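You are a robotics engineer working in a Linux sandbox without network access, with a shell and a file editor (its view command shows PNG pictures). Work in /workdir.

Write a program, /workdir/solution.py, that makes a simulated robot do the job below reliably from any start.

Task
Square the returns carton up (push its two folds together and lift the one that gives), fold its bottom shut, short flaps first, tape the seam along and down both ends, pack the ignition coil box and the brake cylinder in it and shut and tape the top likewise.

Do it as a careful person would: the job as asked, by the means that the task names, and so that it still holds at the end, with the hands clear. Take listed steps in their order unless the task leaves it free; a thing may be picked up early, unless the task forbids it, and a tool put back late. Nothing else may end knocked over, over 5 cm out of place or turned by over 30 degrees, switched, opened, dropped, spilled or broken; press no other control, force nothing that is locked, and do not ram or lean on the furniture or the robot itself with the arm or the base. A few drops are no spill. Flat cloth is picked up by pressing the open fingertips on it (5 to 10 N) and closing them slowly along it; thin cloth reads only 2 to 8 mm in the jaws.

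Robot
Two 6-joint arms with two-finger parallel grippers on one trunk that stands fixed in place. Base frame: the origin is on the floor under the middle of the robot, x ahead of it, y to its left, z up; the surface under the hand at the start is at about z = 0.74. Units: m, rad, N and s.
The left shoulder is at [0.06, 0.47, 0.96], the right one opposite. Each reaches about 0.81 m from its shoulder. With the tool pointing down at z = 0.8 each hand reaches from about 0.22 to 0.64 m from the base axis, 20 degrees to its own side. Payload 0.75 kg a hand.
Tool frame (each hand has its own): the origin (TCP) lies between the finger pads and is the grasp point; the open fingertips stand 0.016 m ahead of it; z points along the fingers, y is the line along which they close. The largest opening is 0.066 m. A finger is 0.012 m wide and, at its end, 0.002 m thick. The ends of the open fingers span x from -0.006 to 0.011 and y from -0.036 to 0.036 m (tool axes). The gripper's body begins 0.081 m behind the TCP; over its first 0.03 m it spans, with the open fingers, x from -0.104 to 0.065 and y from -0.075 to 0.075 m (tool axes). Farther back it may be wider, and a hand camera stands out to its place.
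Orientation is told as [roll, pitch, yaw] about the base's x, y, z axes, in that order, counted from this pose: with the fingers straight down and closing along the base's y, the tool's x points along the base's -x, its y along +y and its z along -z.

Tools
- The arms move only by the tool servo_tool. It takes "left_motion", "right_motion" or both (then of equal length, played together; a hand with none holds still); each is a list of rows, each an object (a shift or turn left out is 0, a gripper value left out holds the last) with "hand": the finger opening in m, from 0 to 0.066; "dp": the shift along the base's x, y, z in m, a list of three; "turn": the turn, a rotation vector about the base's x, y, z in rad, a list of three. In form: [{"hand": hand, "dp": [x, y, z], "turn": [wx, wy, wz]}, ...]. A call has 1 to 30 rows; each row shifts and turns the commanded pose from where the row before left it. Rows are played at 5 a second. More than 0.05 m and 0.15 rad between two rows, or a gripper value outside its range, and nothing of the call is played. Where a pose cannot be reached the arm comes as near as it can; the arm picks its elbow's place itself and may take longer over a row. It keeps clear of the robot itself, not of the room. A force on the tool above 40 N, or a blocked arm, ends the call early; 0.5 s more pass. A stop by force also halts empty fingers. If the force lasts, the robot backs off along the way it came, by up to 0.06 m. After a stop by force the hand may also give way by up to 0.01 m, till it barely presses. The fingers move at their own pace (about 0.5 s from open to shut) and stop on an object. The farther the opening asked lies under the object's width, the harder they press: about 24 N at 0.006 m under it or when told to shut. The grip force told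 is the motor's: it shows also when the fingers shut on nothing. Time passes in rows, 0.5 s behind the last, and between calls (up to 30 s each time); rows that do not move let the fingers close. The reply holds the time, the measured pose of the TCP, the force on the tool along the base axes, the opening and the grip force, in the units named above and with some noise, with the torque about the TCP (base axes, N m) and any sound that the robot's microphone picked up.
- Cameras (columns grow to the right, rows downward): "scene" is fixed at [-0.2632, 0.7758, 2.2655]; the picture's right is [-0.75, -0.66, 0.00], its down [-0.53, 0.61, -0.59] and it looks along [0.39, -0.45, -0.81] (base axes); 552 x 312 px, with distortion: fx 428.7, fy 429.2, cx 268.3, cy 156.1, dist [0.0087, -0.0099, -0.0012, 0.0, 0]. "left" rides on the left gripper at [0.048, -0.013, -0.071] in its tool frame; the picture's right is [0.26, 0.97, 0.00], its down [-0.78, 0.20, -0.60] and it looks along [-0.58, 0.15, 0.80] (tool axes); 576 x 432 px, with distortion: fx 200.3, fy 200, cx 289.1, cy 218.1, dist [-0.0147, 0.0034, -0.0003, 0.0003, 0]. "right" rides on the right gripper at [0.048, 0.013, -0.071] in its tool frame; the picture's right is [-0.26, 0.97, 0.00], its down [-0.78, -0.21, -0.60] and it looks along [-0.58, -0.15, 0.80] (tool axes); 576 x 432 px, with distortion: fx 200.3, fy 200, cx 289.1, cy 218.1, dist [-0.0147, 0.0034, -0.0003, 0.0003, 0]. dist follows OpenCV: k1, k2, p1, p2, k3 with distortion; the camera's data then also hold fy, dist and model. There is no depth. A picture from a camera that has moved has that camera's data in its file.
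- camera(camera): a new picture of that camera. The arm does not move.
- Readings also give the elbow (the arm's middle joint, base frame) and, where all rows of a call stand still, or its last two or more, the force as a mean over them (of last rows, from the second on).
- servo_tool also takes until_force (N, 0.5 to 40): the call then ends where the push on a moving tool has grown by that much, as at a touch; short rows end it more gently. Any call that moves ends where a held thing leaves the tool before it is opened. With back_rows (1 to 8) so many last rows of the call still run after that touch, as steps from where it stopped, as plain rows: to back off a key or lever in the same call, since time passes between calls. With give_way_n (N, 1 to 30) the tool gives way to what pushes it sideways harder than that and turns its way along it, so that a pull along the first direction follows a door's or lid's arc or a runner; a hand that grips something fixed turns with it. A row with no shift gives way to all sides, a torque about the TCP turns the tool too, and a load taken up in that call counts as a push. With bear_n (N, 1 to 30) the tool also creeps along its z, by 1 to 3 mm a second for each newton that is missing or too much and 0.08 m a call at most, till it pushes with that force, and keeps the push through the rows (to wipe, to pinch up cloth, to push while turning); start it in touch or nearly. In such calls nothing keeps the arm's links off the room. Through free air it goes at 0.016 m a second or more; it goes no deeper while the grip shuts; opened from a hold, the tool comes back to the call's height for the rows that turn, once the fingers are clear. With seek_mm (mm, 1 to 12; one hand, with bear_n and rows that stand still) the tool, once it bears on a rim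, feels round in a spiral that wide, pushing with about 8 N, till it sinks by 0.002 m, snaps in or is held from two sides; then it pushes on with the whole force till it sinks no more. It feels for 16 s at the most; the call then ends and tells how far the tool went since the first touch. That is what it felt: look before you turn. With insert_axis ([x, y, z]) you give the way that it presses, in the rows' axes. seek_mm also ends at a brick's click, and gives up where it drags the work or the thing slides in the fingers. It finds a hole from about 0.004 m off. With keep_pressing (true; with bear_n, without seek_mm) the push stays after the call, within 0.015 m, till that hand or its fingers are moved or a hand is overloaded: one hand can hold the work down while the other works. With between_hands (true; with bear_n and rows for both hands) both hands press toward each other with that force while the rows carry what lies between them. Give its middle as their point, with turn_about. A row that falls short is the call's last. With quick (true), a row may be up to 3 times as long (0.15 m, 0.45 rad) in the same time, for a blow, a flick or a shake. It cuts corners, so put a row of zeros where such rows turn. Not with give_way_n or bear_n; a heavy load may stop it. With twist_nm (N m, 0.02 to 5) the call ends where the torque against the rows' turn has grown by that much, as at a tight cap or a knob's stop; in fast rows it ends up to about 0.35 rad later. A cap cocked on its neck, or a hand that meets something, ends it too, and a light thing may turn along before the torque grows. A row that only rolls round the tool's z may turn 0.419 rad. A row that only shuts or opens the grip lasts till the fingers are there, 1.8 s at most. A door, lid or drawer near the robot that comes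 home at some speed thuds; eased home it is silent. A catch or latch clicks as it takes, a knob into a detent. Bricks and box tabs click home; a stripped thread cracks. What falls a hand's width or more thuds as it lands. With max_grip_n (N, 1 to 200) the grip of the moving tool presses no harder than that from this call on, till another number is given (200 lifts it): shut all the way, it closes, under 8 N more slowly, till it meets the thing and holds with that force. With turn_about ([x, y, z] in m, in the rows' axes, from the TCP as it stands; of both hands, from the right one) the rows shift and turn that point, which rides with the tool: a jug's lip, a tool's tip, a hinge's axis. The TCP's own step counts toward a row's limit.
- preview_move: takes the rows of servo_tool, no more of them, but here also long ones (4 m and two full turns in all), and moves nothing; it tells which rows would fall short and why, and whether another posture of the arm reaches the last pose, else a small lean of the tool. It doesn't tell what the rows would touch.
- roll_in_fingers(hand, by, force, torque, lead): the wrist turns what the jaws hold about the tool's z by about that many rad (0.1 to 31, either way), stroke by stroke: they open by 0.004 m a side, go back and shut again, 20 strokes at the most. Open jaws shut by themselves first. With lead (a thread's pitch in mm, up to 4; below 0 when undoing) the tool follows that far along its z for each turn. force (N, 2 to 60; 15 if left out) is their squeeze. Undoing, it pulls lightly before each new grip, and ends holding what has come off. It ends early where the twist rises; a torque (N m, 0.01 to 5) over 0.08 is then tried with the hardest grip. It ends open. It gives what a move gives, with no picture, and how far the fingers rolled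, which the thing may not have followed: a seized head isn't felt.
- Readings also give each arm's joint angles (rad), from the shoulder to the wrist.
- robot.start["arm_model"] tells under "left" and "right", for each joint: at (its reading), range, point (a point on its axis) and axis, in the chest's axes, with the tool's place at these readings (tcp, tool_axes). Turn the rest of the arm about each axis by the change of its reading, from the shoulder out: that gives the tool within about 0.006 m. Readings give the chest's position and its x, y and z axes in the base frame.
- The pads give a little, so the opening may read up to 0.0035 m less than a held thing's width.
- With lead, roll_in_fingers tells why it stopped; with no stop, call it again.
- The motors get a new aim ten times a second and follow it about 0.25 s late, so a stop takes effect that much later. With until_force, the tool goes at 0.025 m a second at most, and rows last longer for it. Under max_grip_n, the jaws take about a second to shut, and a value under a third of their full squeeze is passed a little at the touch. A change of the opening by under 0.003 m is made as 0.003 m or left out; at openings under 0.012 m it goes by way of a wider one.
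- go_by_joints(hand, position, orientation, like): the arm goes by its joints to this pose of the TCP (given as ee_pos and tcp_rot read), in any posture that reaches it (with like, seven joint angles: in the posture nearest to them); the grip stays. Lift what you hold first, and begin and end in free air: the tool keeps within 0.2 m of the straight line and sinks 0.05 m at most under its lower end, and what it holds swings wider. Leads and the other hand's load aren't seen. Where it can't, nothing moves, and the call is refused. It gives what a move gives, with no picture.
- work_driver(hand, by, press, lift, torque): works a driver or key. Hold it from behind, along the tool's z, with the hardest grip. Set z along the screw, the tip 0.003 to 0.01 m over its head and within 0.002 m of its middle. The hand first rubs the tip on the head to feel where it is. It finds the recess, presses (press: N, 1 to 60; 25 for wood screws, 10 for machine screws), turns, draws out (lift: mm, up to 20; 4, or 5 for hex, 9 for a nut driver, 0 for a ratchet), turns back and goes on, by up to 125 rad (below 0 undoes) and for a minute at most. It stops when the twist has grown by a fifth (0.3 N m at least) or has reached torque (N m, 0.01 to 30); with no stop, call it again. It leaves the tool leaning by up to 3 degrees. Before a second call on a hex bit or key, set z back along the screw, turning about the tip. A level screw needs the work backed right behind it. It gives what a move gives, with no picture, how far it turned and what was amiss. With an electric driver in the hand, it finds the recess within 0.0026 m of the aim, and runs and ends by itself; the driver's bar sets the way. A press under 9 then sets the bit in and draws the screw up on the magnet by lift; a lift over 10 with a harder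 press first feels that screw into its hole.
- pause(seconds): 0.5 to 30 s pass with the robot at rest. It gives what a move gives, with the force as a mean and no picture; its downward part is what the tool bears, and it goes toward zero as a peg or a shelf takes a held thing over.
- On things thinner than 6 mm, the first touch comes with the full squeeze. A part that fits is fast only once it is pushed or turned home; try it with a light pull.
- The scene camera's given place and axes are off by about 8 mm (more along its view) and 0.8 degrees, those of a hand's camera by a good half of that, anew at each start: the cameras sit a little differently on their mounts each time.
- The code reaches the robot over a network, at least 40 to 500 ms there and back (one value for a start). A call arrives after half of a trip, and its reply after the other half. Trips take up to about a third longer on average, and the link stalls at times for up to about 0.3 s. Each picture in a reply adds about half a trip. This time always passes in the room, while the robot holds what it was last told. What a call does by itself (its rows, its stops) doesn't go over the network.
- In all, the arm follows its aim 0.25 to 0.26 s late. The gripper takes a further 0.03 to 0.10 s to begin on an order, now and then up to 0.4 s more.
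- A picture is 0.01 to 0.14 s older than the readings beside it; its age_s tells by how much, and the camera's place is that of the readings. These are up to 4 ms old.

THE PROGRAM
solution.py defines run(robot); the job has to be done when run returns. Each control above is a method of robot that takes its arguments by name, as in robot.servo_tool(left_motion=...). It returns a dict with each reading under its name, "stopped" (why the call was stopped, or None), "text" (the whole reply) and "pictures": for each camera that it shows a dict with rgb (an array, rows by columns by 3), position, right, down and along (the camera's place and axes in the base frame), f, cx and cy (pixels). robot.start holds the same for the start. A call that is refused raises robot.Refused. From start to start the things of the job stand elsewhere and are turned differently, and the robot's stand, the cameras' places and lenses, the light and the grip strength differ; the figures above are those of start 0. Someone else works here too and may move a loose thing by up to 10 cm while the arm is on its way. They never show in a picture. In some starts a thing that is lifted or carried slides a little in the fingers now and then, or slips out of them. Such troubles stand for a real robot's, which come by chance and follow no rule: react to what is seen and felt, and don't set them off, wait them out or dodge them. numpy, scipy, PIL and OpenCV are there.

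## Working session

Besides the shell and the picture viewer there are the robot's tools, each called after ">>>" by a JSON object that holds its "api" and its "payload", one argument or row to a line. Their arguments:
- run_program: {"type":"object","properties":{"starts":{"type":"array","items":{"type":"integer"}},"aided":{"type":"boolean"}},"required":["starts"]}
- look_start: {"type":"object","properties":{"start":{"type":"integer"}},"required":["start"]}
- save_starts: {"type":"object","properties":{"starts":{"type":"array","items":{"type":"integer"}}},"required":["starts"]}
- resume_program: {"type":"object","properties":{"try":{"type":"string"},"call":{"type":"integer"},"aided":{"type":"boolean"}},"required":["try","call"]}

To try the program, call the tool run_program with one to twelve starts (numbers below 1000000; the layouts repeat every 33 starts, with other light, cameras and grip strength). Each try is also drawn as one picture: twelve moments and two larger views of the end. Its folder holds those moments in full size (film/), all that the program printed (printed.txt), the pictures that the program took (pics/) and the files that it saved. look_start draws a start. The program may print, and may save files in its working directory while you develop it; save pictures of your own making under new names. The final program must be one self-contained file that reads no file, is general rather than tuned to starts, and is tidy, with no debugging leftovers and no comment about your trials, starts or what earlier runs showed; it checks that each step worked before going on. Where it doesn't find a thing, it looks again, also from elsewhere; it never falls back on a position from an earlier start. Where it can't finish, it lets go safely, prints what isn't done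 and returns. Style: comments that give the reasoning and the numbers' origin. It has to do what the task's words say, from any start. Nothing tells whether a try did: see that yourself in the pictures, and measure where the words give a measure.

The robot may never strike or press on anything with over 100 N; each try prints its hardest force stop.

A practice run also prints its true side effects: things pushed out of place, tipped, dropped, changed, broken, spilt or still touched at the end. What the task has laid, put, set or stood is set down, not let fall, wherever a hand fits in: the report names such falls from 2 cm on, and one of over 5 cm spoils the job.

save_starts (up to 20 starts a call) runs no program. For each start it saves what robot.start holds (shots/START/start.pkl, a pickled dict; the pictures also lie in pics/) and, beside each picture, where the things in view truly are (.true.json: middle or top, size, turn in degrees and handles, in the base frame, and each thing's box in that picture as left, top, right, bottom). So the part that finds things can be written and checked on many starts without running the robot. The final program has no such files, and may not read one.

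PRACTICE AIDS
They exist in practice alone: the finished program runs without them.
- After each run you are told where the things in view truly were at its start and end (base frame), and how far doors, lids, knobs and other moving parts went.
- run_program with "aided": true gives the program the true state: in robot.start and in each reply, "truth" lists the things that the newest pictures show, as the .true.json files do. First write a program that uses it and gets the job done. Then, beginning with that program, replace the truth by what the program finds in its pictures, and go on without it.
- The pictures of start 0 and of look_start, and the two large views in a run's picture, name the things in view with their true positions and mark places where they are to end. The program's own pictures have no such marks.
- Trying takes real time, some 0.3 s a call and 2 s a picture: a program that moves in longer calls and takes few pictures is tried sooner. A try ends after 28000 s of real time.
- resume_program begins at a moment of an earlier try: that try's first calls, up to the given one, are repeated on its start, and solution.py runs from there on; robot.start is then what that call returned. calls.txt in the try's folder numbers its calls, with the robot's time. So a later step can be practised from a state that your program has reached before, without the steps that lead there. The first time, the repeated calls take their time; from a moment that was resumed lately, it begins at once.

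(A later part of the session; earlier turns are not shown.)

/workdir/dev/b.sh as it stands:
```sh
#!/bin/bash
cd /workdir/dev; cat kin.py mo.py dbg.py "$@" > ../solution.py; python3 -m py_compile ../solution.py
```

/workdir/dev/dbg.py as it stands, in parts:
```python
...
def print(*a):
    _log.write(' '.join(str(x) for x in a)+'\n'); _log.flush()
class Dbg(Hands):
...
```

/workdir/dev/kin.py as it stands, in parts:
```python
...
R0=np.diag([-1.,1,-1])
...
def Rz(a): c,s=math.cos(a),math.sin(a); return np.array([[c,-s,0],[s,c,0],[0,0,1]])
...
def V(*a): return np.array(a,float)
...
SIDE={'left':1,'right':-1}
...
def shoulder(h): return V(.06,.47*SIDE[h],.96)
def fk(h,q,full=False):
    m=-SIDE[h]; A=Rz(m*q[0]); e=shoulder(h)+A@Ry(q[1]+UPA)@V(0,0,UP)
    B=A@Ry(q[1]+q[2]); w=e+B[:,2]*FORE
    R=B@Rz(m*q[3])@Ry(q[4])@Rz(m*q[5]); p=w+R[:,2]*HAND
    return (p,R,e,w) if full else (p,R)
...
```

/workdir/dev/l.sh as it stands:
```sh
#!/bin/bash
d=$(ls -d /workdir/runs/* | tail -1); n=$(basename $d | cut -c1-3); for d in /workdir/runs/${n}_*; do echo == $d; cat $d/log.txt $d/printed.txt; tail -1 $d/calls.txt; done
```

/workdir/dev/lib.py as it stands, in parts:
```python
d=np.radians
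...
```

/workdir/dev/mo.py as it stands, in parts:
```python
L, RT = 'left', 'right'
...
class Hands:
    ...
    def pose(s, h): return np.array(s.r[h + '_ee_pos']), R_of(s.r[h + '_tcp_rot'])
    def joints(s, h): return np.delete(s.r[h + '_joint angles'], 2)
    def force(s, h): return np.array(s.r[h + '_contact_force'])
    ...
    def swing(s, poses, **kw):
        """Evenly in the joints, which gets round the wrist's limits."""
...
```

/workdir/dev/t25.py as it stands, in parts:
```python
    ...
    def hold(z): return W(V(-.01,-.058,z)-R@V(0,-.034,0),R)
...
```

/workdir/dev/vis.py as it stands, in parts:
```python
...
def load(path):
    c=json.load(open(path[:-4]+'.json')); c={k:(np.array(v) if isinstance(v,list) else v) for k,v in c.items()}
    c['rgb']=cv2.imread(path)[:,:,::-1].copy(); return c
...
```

View /workdir/view/a.png

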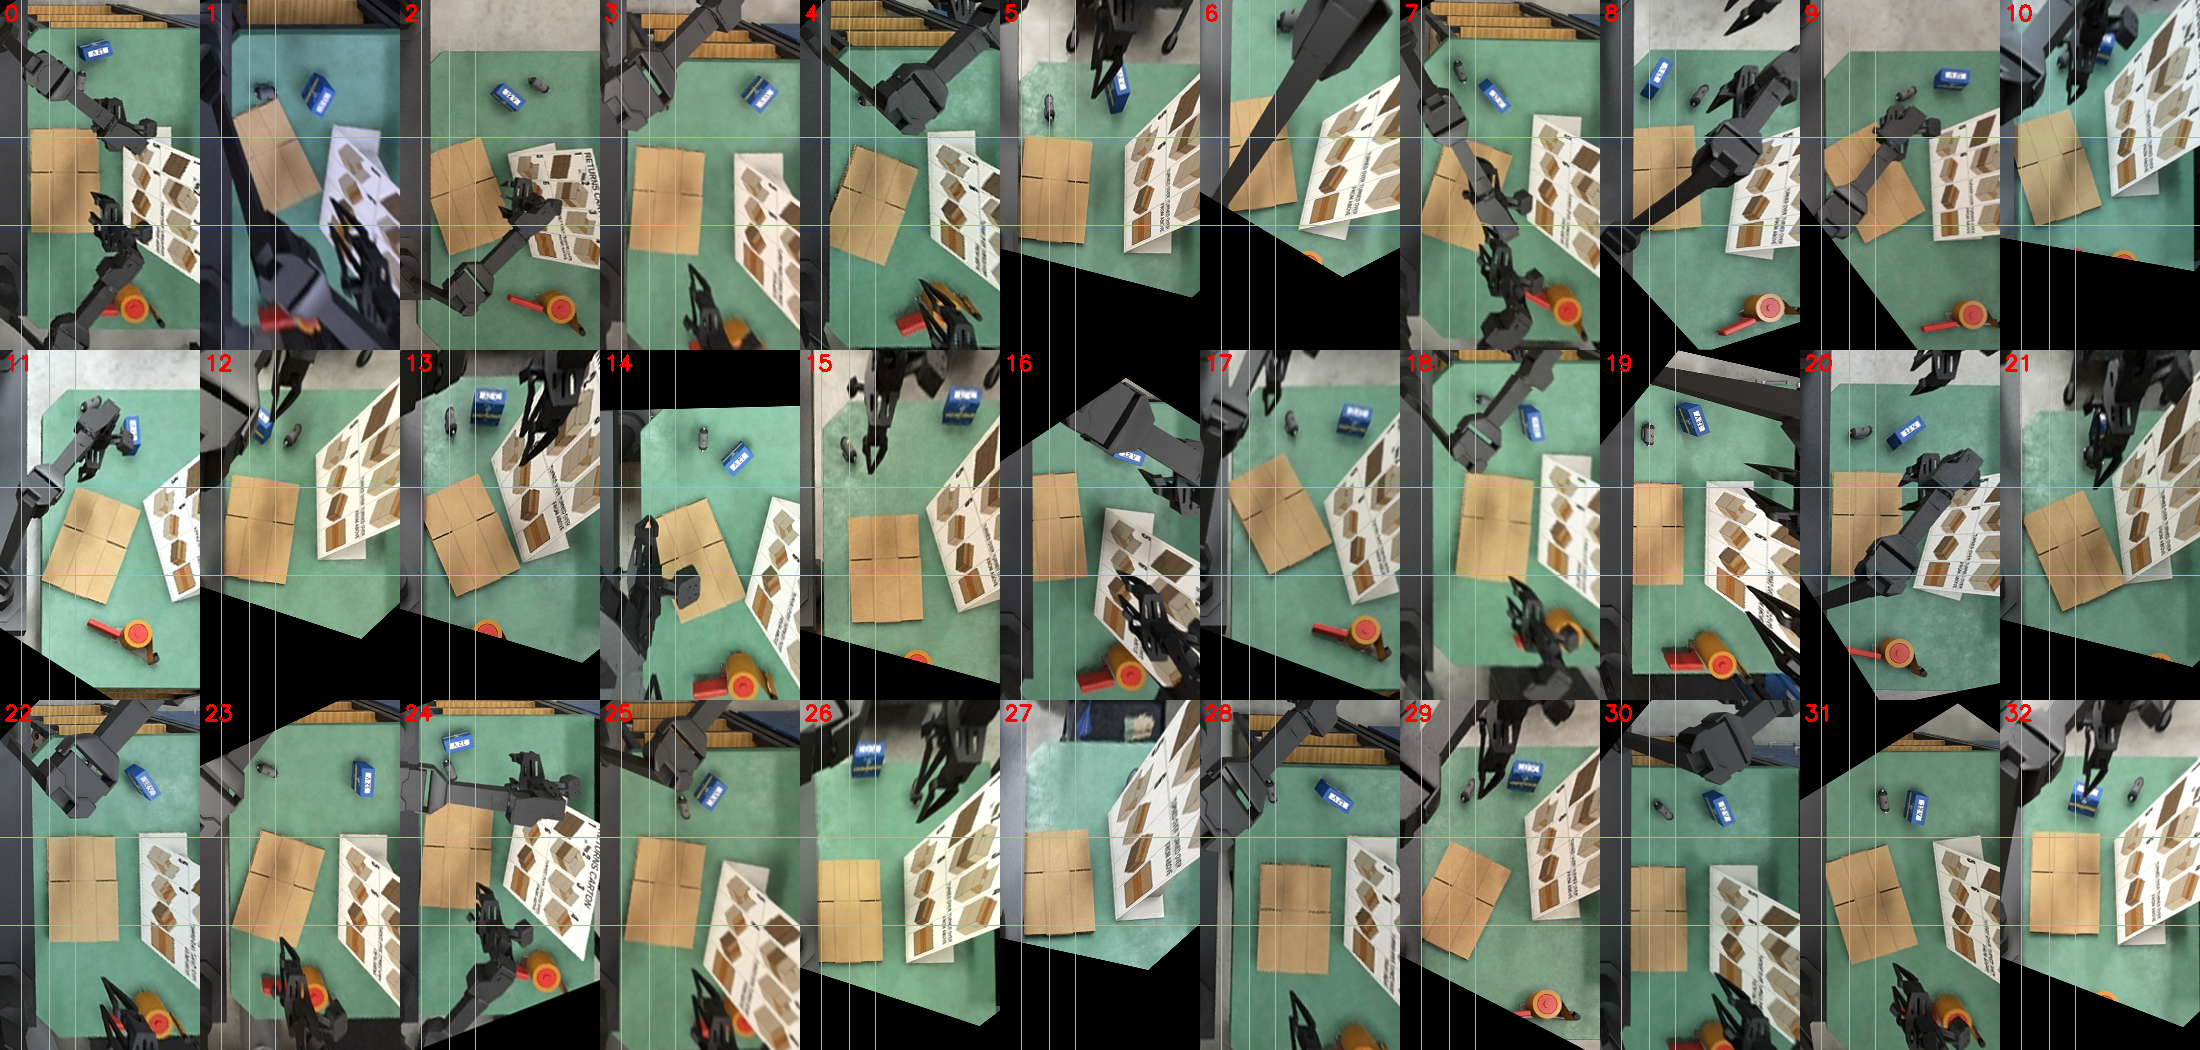

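```bash
cd /workdir
cd dev; cat > t33.py <<'E'
import pickle
MOUNT={L:(V(.048,-.013,-.071),np.array([[.2553,-.776,-.5768],[.9668,.2043,.1531],[0,-.5969,.8024]])),RT:(V(.048,.013,-.071),np.array([[-.2553,-.776,-.5768],[.9668,-.2043,-.1531],[0,-.5969,.8024]]))}
def run(robot):
    b=Dbg(robot); b.quiet=True; rng=np.random.default_rng(1); data=[]
    park={h:(V(.36,.40*SIDE[h],1.08),R0) for h in SIDE}
    b.swing(park); b.cam('scene')
    for h in SIDE:
        b.swing({h:(V(.3,.1*SIDE[h],1.1),R0)}); b.cam(h)
        c=V(*b.T['returns carton']['centre'])+Rz(d(b.T['returns carton']['yaw']+90))@V(0,-.085,0)
        n=0
        while n<22:
            q=rng.uniform([-.2,-.6,.5,-1.5,.25,-2.6],[1.5,.9,2.5,1.5,2.1,2.6]); p,R,e,w=fk(h,q,True)
            cam=p+R@MOUNT[h][0]; v=(R@MOUNT[h][1]).T@(c-cam)
            if not(.90<p[2]<1.15 and .15<p[0]<.46 and w[2]>.98 and .22<np.linalg.norm(v)<.42 and v[2]>0 and abs(v[0]/v[2])<.5 and -.75<v[1]/v[2]<-.3 and np.linalg.norm(w-shoulder(h))<.58 and p[1]*SIDE[h]>-.2 and cam[2]>.93): continue
            if min(fk(h,b.q[h]+(q-b.q[h])*t)[0][2] for t in np.linspace(0,1,10))<.89 or max(fk(h,b.q[h]+(q-b.q[h])*t)[0][0] for t in np.linspace(0,1,10))>.5: continue
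            q0=b.q[h]; b.swing({h:(p,R)}); b.hold([h],2); r=b.r
            pic=b.cam(h); n+=1
            data.append(dict(h=h,q0=q0,q=b.joints(h),sent=b.sent[h],F=b.force(h),T=r[h+'_torque'],pose=b.pose(h),pic=pic,truth=dict(b.T)))
        b.swing({h:(V(.3,.1*SIDE[h],1.1),R0)}); b.swing({h:park[h]})
    pickle.dump(data,open('data.pkl','wb'))
E
./b.sh lib.py t33.py
```

```text
(no output)
```

>>> {"api": "run_program", "payload": {
  "starts": [0,22,29],
  "aided": true
}}

```text
start 0: the program ran to its end; ended at 241 s after 149 calls; force stops 0; side effects: none; picture: runs/059_start0/film.png
truly, at the start (base frame, m): returns carton middle [0.352, -0.065, 0.742], turned -90.0 degrees; ignition coil box middle [0.461, 0.373, 0.767], turned -166.0 degrees; returns carton inside top [0.307, -0.065, 0.828], turned -90.0 degrees; brake cylinder middle [0.409, 0.245, 0.763], turned 80.0 degrees; returns carton left wall middle [0.352, -0.03, 0.749], turned to 2.0 degrees (shut 90.0, open 0.0); returns carton left bottom flap middle [0.262, -0.03, 0.749], turned to 0.0 degrees (shut 90.0, open 0.0); returns carton front bottom flap middle [0.258, -0.065, 0.742], turned to 0.0 degrees (shut 90.0, open 0.0); returns carton left top flap middle [0.442, -0.03, 0.749], turned to 0.0 degrees (shut 90.0, open 0.0); returns carton front top flap middle [0.446, -0.065, 0.742], turned to 0.0 degrees (shut 90.0, open 0.0); returns carton back wall middle [0.352, -0.235, 0.752], turned to 178.0 degrees (shut 90.0, open 0.0); returns carton back bottom flap middle [0.258, -0.235, 0.752], turned to 0.0 degrees (shut 90.0, open 0.0); returns carton back top flap middle [0.446, -0.235, 0.752], turned to 0.0 degrees (shut 90.0, open 0.0); carton leaflet middle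 [0.682, -0.15, 0.873], turned -90.0 degrees
truly, at the end (base frame, m): returns carton middle [0.352, -0.065, 0.742], turned -90.0 degrees; ignition coil box middle [0.461, 0.373, 0.767], turned -166.0 degrees; returns carton inside top [0.307, -0.065, 0.828], turned -90.0 degrees; brake cylinder middle [0.409, 0.245, 0.763], turned 80.0 degrees; returns carton back wall middle [0.352, -0.235, 0.752], turned to 178.0 degrees (shut 90.0, open 0.0); returns carton right bottom flap middle [0.262, -0.27, 0.745], turned to -0.0 degrees (shut 90.0, open 0.0); returns carton back top flap middle [0.446, -0.235, 0.752], turned to 0.0 degrees (shut 90.0, open 0.0); returns carton back bottom flap middle [0.258, -0.235, 0.752], turned to 0.0 degrees (shut 90.0, open 0.0); red tape gun middle [0.565, -0.625, 0.769], turned 0.0 degrees
truly, parts that move: returns carton left wall turns from 90 (shut) to 0 (open) degrees: 2 at the start, 2 to 2 on the way, 2 at the end; returns carton left bottom flap turns from 90 (shut) to 0 (open) degrees: 0 at the start, 0 to 0 on the way, 0 at the end; returns carton front bottom flap turns from 90 (shut) to 0 (open) degrees: 0 at the start, 0 to 0 on the way, 0 at the end; returns carton left top flap turns from 90 (shut) to 0 (open) degrees: 0 at the start, 0 to 0 on the way, 0 at the end; returns carton front top flap turns from 90 (shut) to 0 (open) degrees: 0 at the start, 0 to 0 on the way, 0 at the end; returns carton back wall turns from 90 (shut) to 0 (open) degrees: 178 at the start, 178 to 178 on the way, 178 at the end; returns carton back bottom flap turns from 90 (shut) to 0 (open) degrees: 0 at the start, 0 to 0 on the way, 0 at the end; returns carton back top flap turns from 90 (shut) to 0 (open) degrees: 0 at the start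, 0 to 0 on the way, 0 at the end

start 22: the program ran to its end; ended at 311 s after 151 calls; force stops 0; side effects: none; picture: runs/059_start22/film.png
truly, at the start (base frame, m): returns carton middle [0.402, -0.115, 0.742], turned -90.0 degrees; ignition coil box middle [0.633, 0.23, 0.767], turned -58.0 degrees; returns carton inside top [0.357, -0.115, 0.828], turned -90.0 degrees; brake cylinder middle [0.454, 0.282, 0.763], turned -35.0 degrees; returns carton left bottom flap middle [0.312, -0.08, 0.749], turned to 0.0 degrees (shut 90.0, open 0.0); returns carton front bottom flap middle [0.308, -0.115, 0.742], turned to 0.0 degrees (shut 90.0, open 0.0); returns carton left wall middle [0.402, -0.08, 0.749], turned to 2.0 degrees (shut 90.0, open 0.0); returns carton back bottom flap middle [0.308, -0.285, 0.752], turned to 0.0 degrees (shut 90.0, open 0.0); returns carton back wall middle [0.402, -0.285, 0.752], turned to 178.0 degrees (shut 90.0, open 0.0); returns carton left top flap middle [0.492, -0.08, 0.749], turned to 0.0 degrees (shut 90.0, open 0.0); returns carton front top flap middle [0.496, -0.115, 0.742], turned to 0.0 degrees (shut 90.0, open 0.0); returns carton back top flap middle [0.496, -0.285, 0.752], turned to 0.0 degrees (shut 90.0, open 0.0)
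truly, at the end (base frame, m): ignition coil box middle [0.633, 0.23, 0.767], turned -58.0 degrees; returns carton inside top [0.357, -0.115, 0.828], turned -90.0 degrees; brake cylinder middle [0.454, 0.282, 0.763], turned -35.0 degrees; returns carton back wall middle [0.402, -0.285, 0.752], turned to 178.0 degrees (shut 90.0, open 0.0); returns carton back bottom flap middle [0.308, -0.285, 0.752], turned to 0.0 degrees (shut 90.0, open 0.0); returns carton back top flap middle [0.496, -0.285, 0.752], turned to 0.0 degrees (shut 90.0, open 0.0); returns carton front bottom flap middle [0.308, -0.115, 0.742], turned to 0.0 degrees (shut 90.0, open 0.0)
truly, parts that move: returns carton left bottom flap turns from 90 (shut) to 0 (open) degrees: 0 at the start, 0 to 0 on the way, 0 at the end; returns carton front bottom flap turns from 90 (shut) to 0 (open) degrees: 0 at the start, 0 to 0 on the way, 0 at the end; returns carton left wall turns from 90 (shut) to 0 (open) degrees: 2 at the start, 2 to 2 on the way, 2 at the end; returns carton back bottom flap turns from 90 (shut) to 0 (open) degrees: 0 at the start, 0 to 0 on the way, 0 at the end; returns carton back wall turns from 90 (shut) to 0 (open) degrees: 178 at the start, 178 to 178 on the way, 178 at the end; returns carton left top flap turns from 90 (shut) to 0 (open) degrees: 0 at the start, 0 to 0 on the way, 0 at the end; returns carton front top flap turns from 90 (shut) to 0 (open) degrees: 0 at the start, 0 to 0 on the way, 0 at the end; returns carton back top flap turns from 90 (shut) to 0 (open) degrees: 0 at the start, 0 to 0 on the way, 0 at the end

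start 29: the program ran to its end; ended at 256 s after 149 calls; force stops 0; side effects: none; picture: runs/059_start29/film.png
truly, at the start (base frame, m): ignition coil box middle [0.59, 0.237, 0.767], turned -8.0 degrees; returns carton inside top [0.331, -0.145, 0.828], turned -117.0 degrees; brake cylinder middle [0.37, 0.191, 0.763], turned -121.0 degrees; returns carton left bottom flap middle [0.306, -0.093, 0.749], turned to 0.0 degrees (shut 90.0, open 0.0); returns carton left wall middle [0.387, -0.134, 0.749], turned to 2.0 degrees (shut 90.0, open 0.0); returns carton front bottom flap middle [0.287, -0.123, 0.742], turned to 0.0 degrees (shut 90.0, open 0.0); returns carton back bottom flap middle [0.211, -0.275, 0.752], turned to 0.0 degrees (shut 90.0, open 0.0); returns carton back wall middle [0.295, -0.317, 0.752], turned to 178.0 degrees (shut 90.0, open 0.0); returns carton left top flap middle [0.467, -0.174, 0.749], turned to 0.0 degrees (shut 90.0, open 0.0); returns carton front top flap middle [0.455, -0.207, 0.742], turned to 0.0 degrees (shut 90.0, open 0.0); returns carton back top flap middle [0.379, -0.359, 0.752], turned to 0.0 degrees (shut 90.0, open 0.0)
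truly, at the end (base frame, m): returns carton middle [0.371, -0.165, 0.742], turned -117.0 degrees; returns carton inside top [0.331, -0.145, 0.828], turned -117.0 degrees; returns carton back top flap middle [0.379, -0.359, 0.752], turned to 0.0 degrees (shut 90.0, open 0.0); returns carton back wall middle [0.295, -0.317, 0.752], turned to 178.0 degrees (shut 90.0, open 0.0); returns carton back bottom flap middle [0.211, -0.275, 0.752], turned to 0.0 degrees (shut 90.0, open 0.0); returns carton front top flap middle [0.455, -0.207, 0.742], turned to 0.0 degrees (shut 90.0, open 0.0); returns carton left top flap middle [0.467, -0.174, 0.749], turned to 0.0 degrees (shut 90.0, open 0.0); returns carton left wall middle [0.387, -0.134, 0.749], turned to 2.0 degrees (shut 90.0, open 0.0); returns carton front bottom flap middle [0.287, -0.123, 0.742], turned to 0.0 degrees (shut 90.0, open 0.0)
truly, parts that move: returns carton left bottom flap turns from 90 (shut) to 0 (open) degrees: 0 at the start, 0 to 0 on the way, 0 at the end; returns carton left wall turns from 90 (shut) to 0 (open) degrees: 2 at the start, 2 to 2 on the way, 2 at the end; returns carton front bottom flap turns from 90 (shut) to 0 (open) degrees: 0 at the start, 0 to 0 on the way, 0 at the end; returns carton back bottom flap turns from 90 (shut) to 0 (open) degrees: 0 at the start, 0 to 0 on the way, 0 at the end; returns carton back wall turns from 90 (shut) to 0 (open) degrees: 178 at the start, 178 to 178 on the way, 178 at the end; returns carton left top flap turns from 90 (shut) to 0 (open) degrees: 0 at the start, 0 to 0 on the way, 0 at the end; returns carton front top flap turns from 90 (shut) to 0 (open) degrees: 0 at the start, 0 to 0 on the way, 0 at the end; returns carton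 back top flap turns from 90 (shut) to 0 (open) degrees: 0 at the start, 0 to 0 on the way, 0 at the end
```

```bash
cd /workdir; dev/l.sh | cut -c1-200; ls -la runs/059_start0 | head
```

```text
== /workdir/runs/059_start0
149 241.4 s servo_tool
== /workdir/runs/059_start22
151 310.7 s servo_tool
== /workdir/runs/059_start29
149 256.2 s servo_tool
total 33500
drwxr-xr-x  4 agent agent     4096 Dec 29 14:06 .
drwxr-xr-x 63 agent agent     4096 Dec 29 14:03 ..
-rw-r--r--  1 agent agent     3076 Jan  1  1970 calls.txt
-rw-r--r--  1 agent agent 33012506 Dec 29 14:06 data.pkl
drwxr-xr-x  2 agent agent     4096 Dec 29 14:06 film
-rw-r--r--  1 agent agent  1250518 Jan  1  1970 film.png
-rw-r--r--  1 agent agent        0 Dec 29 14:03 log.txt
drwxr-xr-x  2 agent agent     4096 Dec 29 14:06 pics
-rw-r--r--  1 agent agent        0 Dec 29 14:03 printed.txt
```

```bash
cd /workdir/dev; cat > a.py <<'E'
import pickle,cv2,numpy as np
ims=[]
for s in (0,22,29):
    D=pickle.load(open(f'../runs/059_start{s}/data.pkl','rb'))
    for i in (1,8,25,30): ims.append(cv2.resize(D[i]['pic']['rgb'][:,:,::-1],(432,324),interpolation=cv2.INTER_AREA))
print({k:v for k,v in D[0]['pic'].items() if k!='rgb'})
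cv2.imwrite('../view/a.png',np.vstack([np.hstack(ims[i:i+4]) for i in range(0,12,4)]))
from vis import *
import json
for s in range(0,33):
  o=''
  for cam in ('left','right'):
    c=load(f'../shots/{s}/pics/000_{cam}.png'); a=cv2.blur(c['rgb'],(3,3)).astype(float)+4
    u=np.log(a[...,0]/a[...,1]); v=np.log(a[...,1]/a[...,2]); l=a.mean(2)
    g=(u<-.2)&(v>0)&(l>50); k=(u>.1)&(v>.2)&(v<.9)&(l>60)&(u<.5); f=np.zeros_like(g); f[380:,60:150]=1
    o+=' | '+' '.join('%5.2f %5.2f %3d,'%(np.median(u[m]),np.median(v[m]),np.median(l[m])) if m.sum()>1500 else ' '*16 for m in (g,k,f))
  print('%2d'%s,o)
E
python3 a.py
```

```text
{'position': array([ 0.1361, -0.079 ,  0.9564]), 'right': array([-0.5655,  0.5273, -0.6341]), 'down': array([0.3487, 0.8496, 0.3957]), 'along': array([ 0.7474,  0.0026, -0.6644]), 'f': 200.3, 'cx': 289.1, 'cy': 218.1, 'fy': 200.0, 'dist': array([-0.0147,  0.0034, -0.0003,  0.0003,  0.    ]), 'model': 'radial', 'age_s': 0.089}
 0  | -0.25  0.18 119,  0.24  0.37 125,  0.05  0.05  30, | -0.29  0.20 107,  0.23  0.38 128,  0.00  0.15  18,
 1  | -0.25  0.19 137,  0.23  0.37 155,  0.04  0.07  69, | -0.34  0.20 122,  0.18  0.36 155, -0.04  0.09  22,
 2  | -0.29  0.18 143,  0.29  0.55 107,  0.06  0.03  73, | -0.26  0.23 115,  0.24  0.39 144,  0.08  0.14  22,
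 3  | -0.26  0.18 123,  0.32  0.56 112,  0.04  0.01  39, | -0.35  0.13 142,  0.16  0.29 163, -0.04  0.04  25,
 4  | -0.34  0.21 108,  0.27  0.59  96,  0.00  0.08  65, | -0.34  0.18 119,  0.18  0.37 128, -0.05  0.09  23,
 5  | -0.28  0.15 147,  0.19  0.32 178,  0.04  0.09  14, | -0.27  0.20 109,  0.27  0.37 131,  0.06  0.16  17,
 6  | -0.32  0.13 152,  0.16  0.32 159, -0.01  0.02  38, | -0.27  0.17 127,  0.22  0.34 145,  0.00  0.13  15,
 7  | -0.22  0.23 132,  0.27  0.41 145,  0.13  0.15  70, | -0.32  0.21 132,  0.17  0.38 147, -0.04  0.14  20,
 8  | -0.24  0.17 128,  0.25  0.36 143,  0.24  0.20  12, | -0.29  0.18 130,  0.23  0.35 152,  0.00  0.11  20,
 9  | -0.30  0.20  89,  0.31  0.61  77,  0.06  0.07  15, | -0.27  0.21  93,  0.26  0.39 113,  0.09  0.11  10,
10  | -0.32  0.14 164,  0.15  0.32 178, -0.02  0.03  79, | -0.39  0.12 119,  0.13  0.28 152, -0.08  0.04  24,
11  | -0.26  0.19 180,  0.27  0.52 127,  0.06  0.07  82, | -0.30  0.14 147,  0.17  0.32 151, -0.04  0.04  24,
12  | -0.27  0.22  61,  0.25  0.44  65,  0.04  0.08  71, | -0.30  0.21 131,  0.20  0.38 144,  0.00  0.15  17,
13  | -0.27  0.16 127,  0.21  0.34 150,  0.03  0.04  29, | -0.29  0.20 100,  0.24  0.36 127,  0.05  0.10  19,
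14  | -0.32  0.15 157,  0.14  0.34 163, -0.02  0.04 134, | -0.33  0.16 157,  0.13  0.34 176, -0.07  0.08  25,
15  | -0.25  0.32  78,  0.36  0.67  96,  0.10  0.11  65, | -0.24  0.24 122,  0.26  0.42 141,  0.13  0.18  18,
16  | -0.31  0.12 142,  0.17  0.30 171, -0.04  0.00  27, | -0.40  0.15 120,  0.14  0.31 140, -0.11  0.07  24,
17  | -0.31  0.17 137,  0.27  0.52 116,  0.03  0.04  77, | -0.28  0.20 125,  0.22  0.37 143,  0.04  0.11  20,
18  | -0.32  0.23 133,  0.23  0.55 117,  0.00  0.08 103, | -0.25  0.25 146,  0.23  0.42 160,  0.17  0.25  26,
19  | -0.27  0.16 171,  0.18  0.34 184,  0.00  0.02  41, | -0.27  0.17 132,  0.23  0.34 144,  0.00  0.10  19,
20  | -0.26  0.14 145,  0.22  0.33 163,  0.07  0.07  83, | -0.36  0.14 116,  0.17  0.31 147, -0.05  0.05  21,
21  | -0.31  0.15 115,  0.18  0.34 128,  0.00  0.04 139, | -0.33  0.20 116,  0.21  0.37 137,  0.04  0.13  21,
22  | -0.31  0.13 125,  0.28  0.50 117,  0.09  0.05  22, | -0.25  0.14 157,  0.21  0.31 168,  0.13  0.10  27,
23  | -0.35  0.16 151,  0.23  0.51 122, -0.01  0.01  88, | -0.26  0.18 153,  0.24  0.36 154,  0.00  0.10  23,
24  | -0.33  0.16 142,  0.19  0.34 135, -0.37 -0.22  69, | -0.33  0.19 108,  0.21  0.36 139,  0.00  0.10  22,
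25  | -0.33  0.27  75,  0.31  0.65  88,  0.04  0.08  63, | -0.26  0.22 136,  0.23  0.39 154,  0.00  0.15  17,
26  | -0.30  0.25 124,  0.29  0.61 111,  0.04  0.07  80, | -0.30  0.24 139,  0.19  0.40 162,  0.00  0.14  23,
27  | -0.36  0.12 145,  0.22  0.47 131, -0.03 -0.03 106, | -0.32  0.11 138,  0.15  0.28 156,  0.00  0.00  26,
28  | -0.37  0.21  70,  0.27  0.58  87, -0.03 -0.02  24, | -0.35  0.16 116,  0.17  0.35 129, -0.06  0.05  18,
29  | -0.28  0.19 149,  0.29  0.56 117,  0.05  0.06  46, | -0.29  0.19 156,  0.21  0.36 179,  0.00  0.09  29,
30  | -0.36  0.20  79,  0.27  0.58  74, -0.03  0.00  18, | -0.35  0.17 109,  0.19  0.34 131, -0.05  0.05  19,
31  | -0.31  0.22 112,  0.29  0.61  86,  0.01  0.10  21, | -0.28  0.22 121,  0.24  0.39 146,  0.04  0.14  22,
32  | -0.28  0.17 163,  0.30  0.54 115,  0.06  0.01 100, | -0.30  0.16 141,  0.20  0.32 168,  0.00  0.04  24,
```

View /workdir/view/a.png

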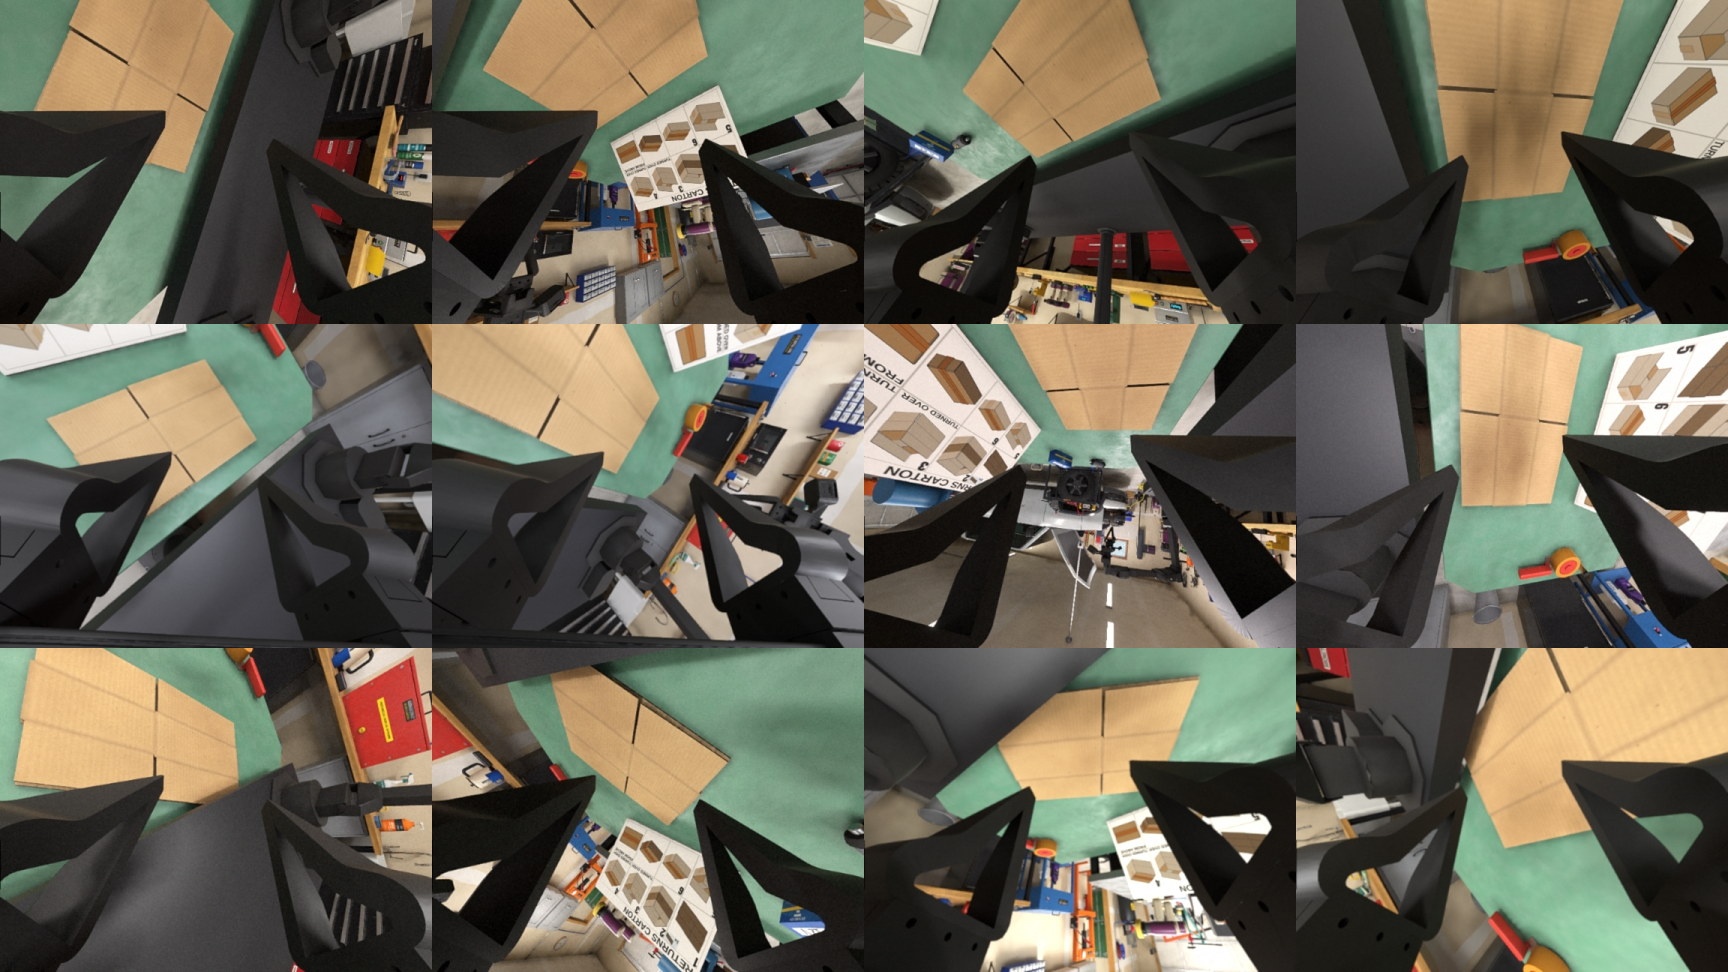

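```bash
cd /workdir; ls dev; wc -l dev/*.py
```

```text
a.py
b.sh
bot.py
col.py
crop.py
dbg.py
gunlib.py
kin.py
l.sh
lib.py
mo.py
mont.py
show.sh
sq0.py
t1.py
t10.py
t11.py
t12.py
t13.py
t14.py
t15.py
t16.py
t17.py
t18.py
t19.py
t2.py
t20.py
t21.py
t22.py
t23.py
t24.py
t25.py
t26.py
t27.py
t28.py
t29.py
t3.py
t30.py
t31.py
t32.py
t33.py
t4.py
t5.py
t6.py
t7.py
t8.py
t9.py
up.py
vis.py
   17 dev/a.py
   96 dev/bot.py
   51 dev/col.py
   14 dev/crop.py
   33 dev/dbg.py
   16 dev/gunlib.py
   45 dev/kin.py
   62 dev/lib.py
   96 dev/mo.py
   13 dev/mont.py
   33 dev/sq0.py
   47 dev/t1.py
   22 dev/t10.py
   21 dev/t11.py
   15 dev/t12.py
   17 dev/t13.py
   17 dev/t14.py
   17 dev/t15.py
   29 dev/t16.py
   44 dev/t17.py
   21 dev/t18.py
   20 dev/t19.py
    8 dev/t2.py
    9 dev/t20.py
   38 dev/t21.py
   20 dev/t22.py
   12 dev/t23.py
   23 dev/t24.py
   30 dev/t25.py
   22 dev/t26.py
   14 dev/t27.py
   10 dev/t28.py
    9 dev/t29.py
   24 dev/t3.py
   16 dev/t30.py
   22 dev/t31.py
   23 dev/t32.py
   20 dev/t33.py
   30 dev/t4.py
   22 dev/t5.py
   18 dev/t6.py
   22 dev/t7.py
   23 dev/t8.py
   23 dev/t9.py
    8 dev/up.py
   21 dev/vis.py
 1213 total
```

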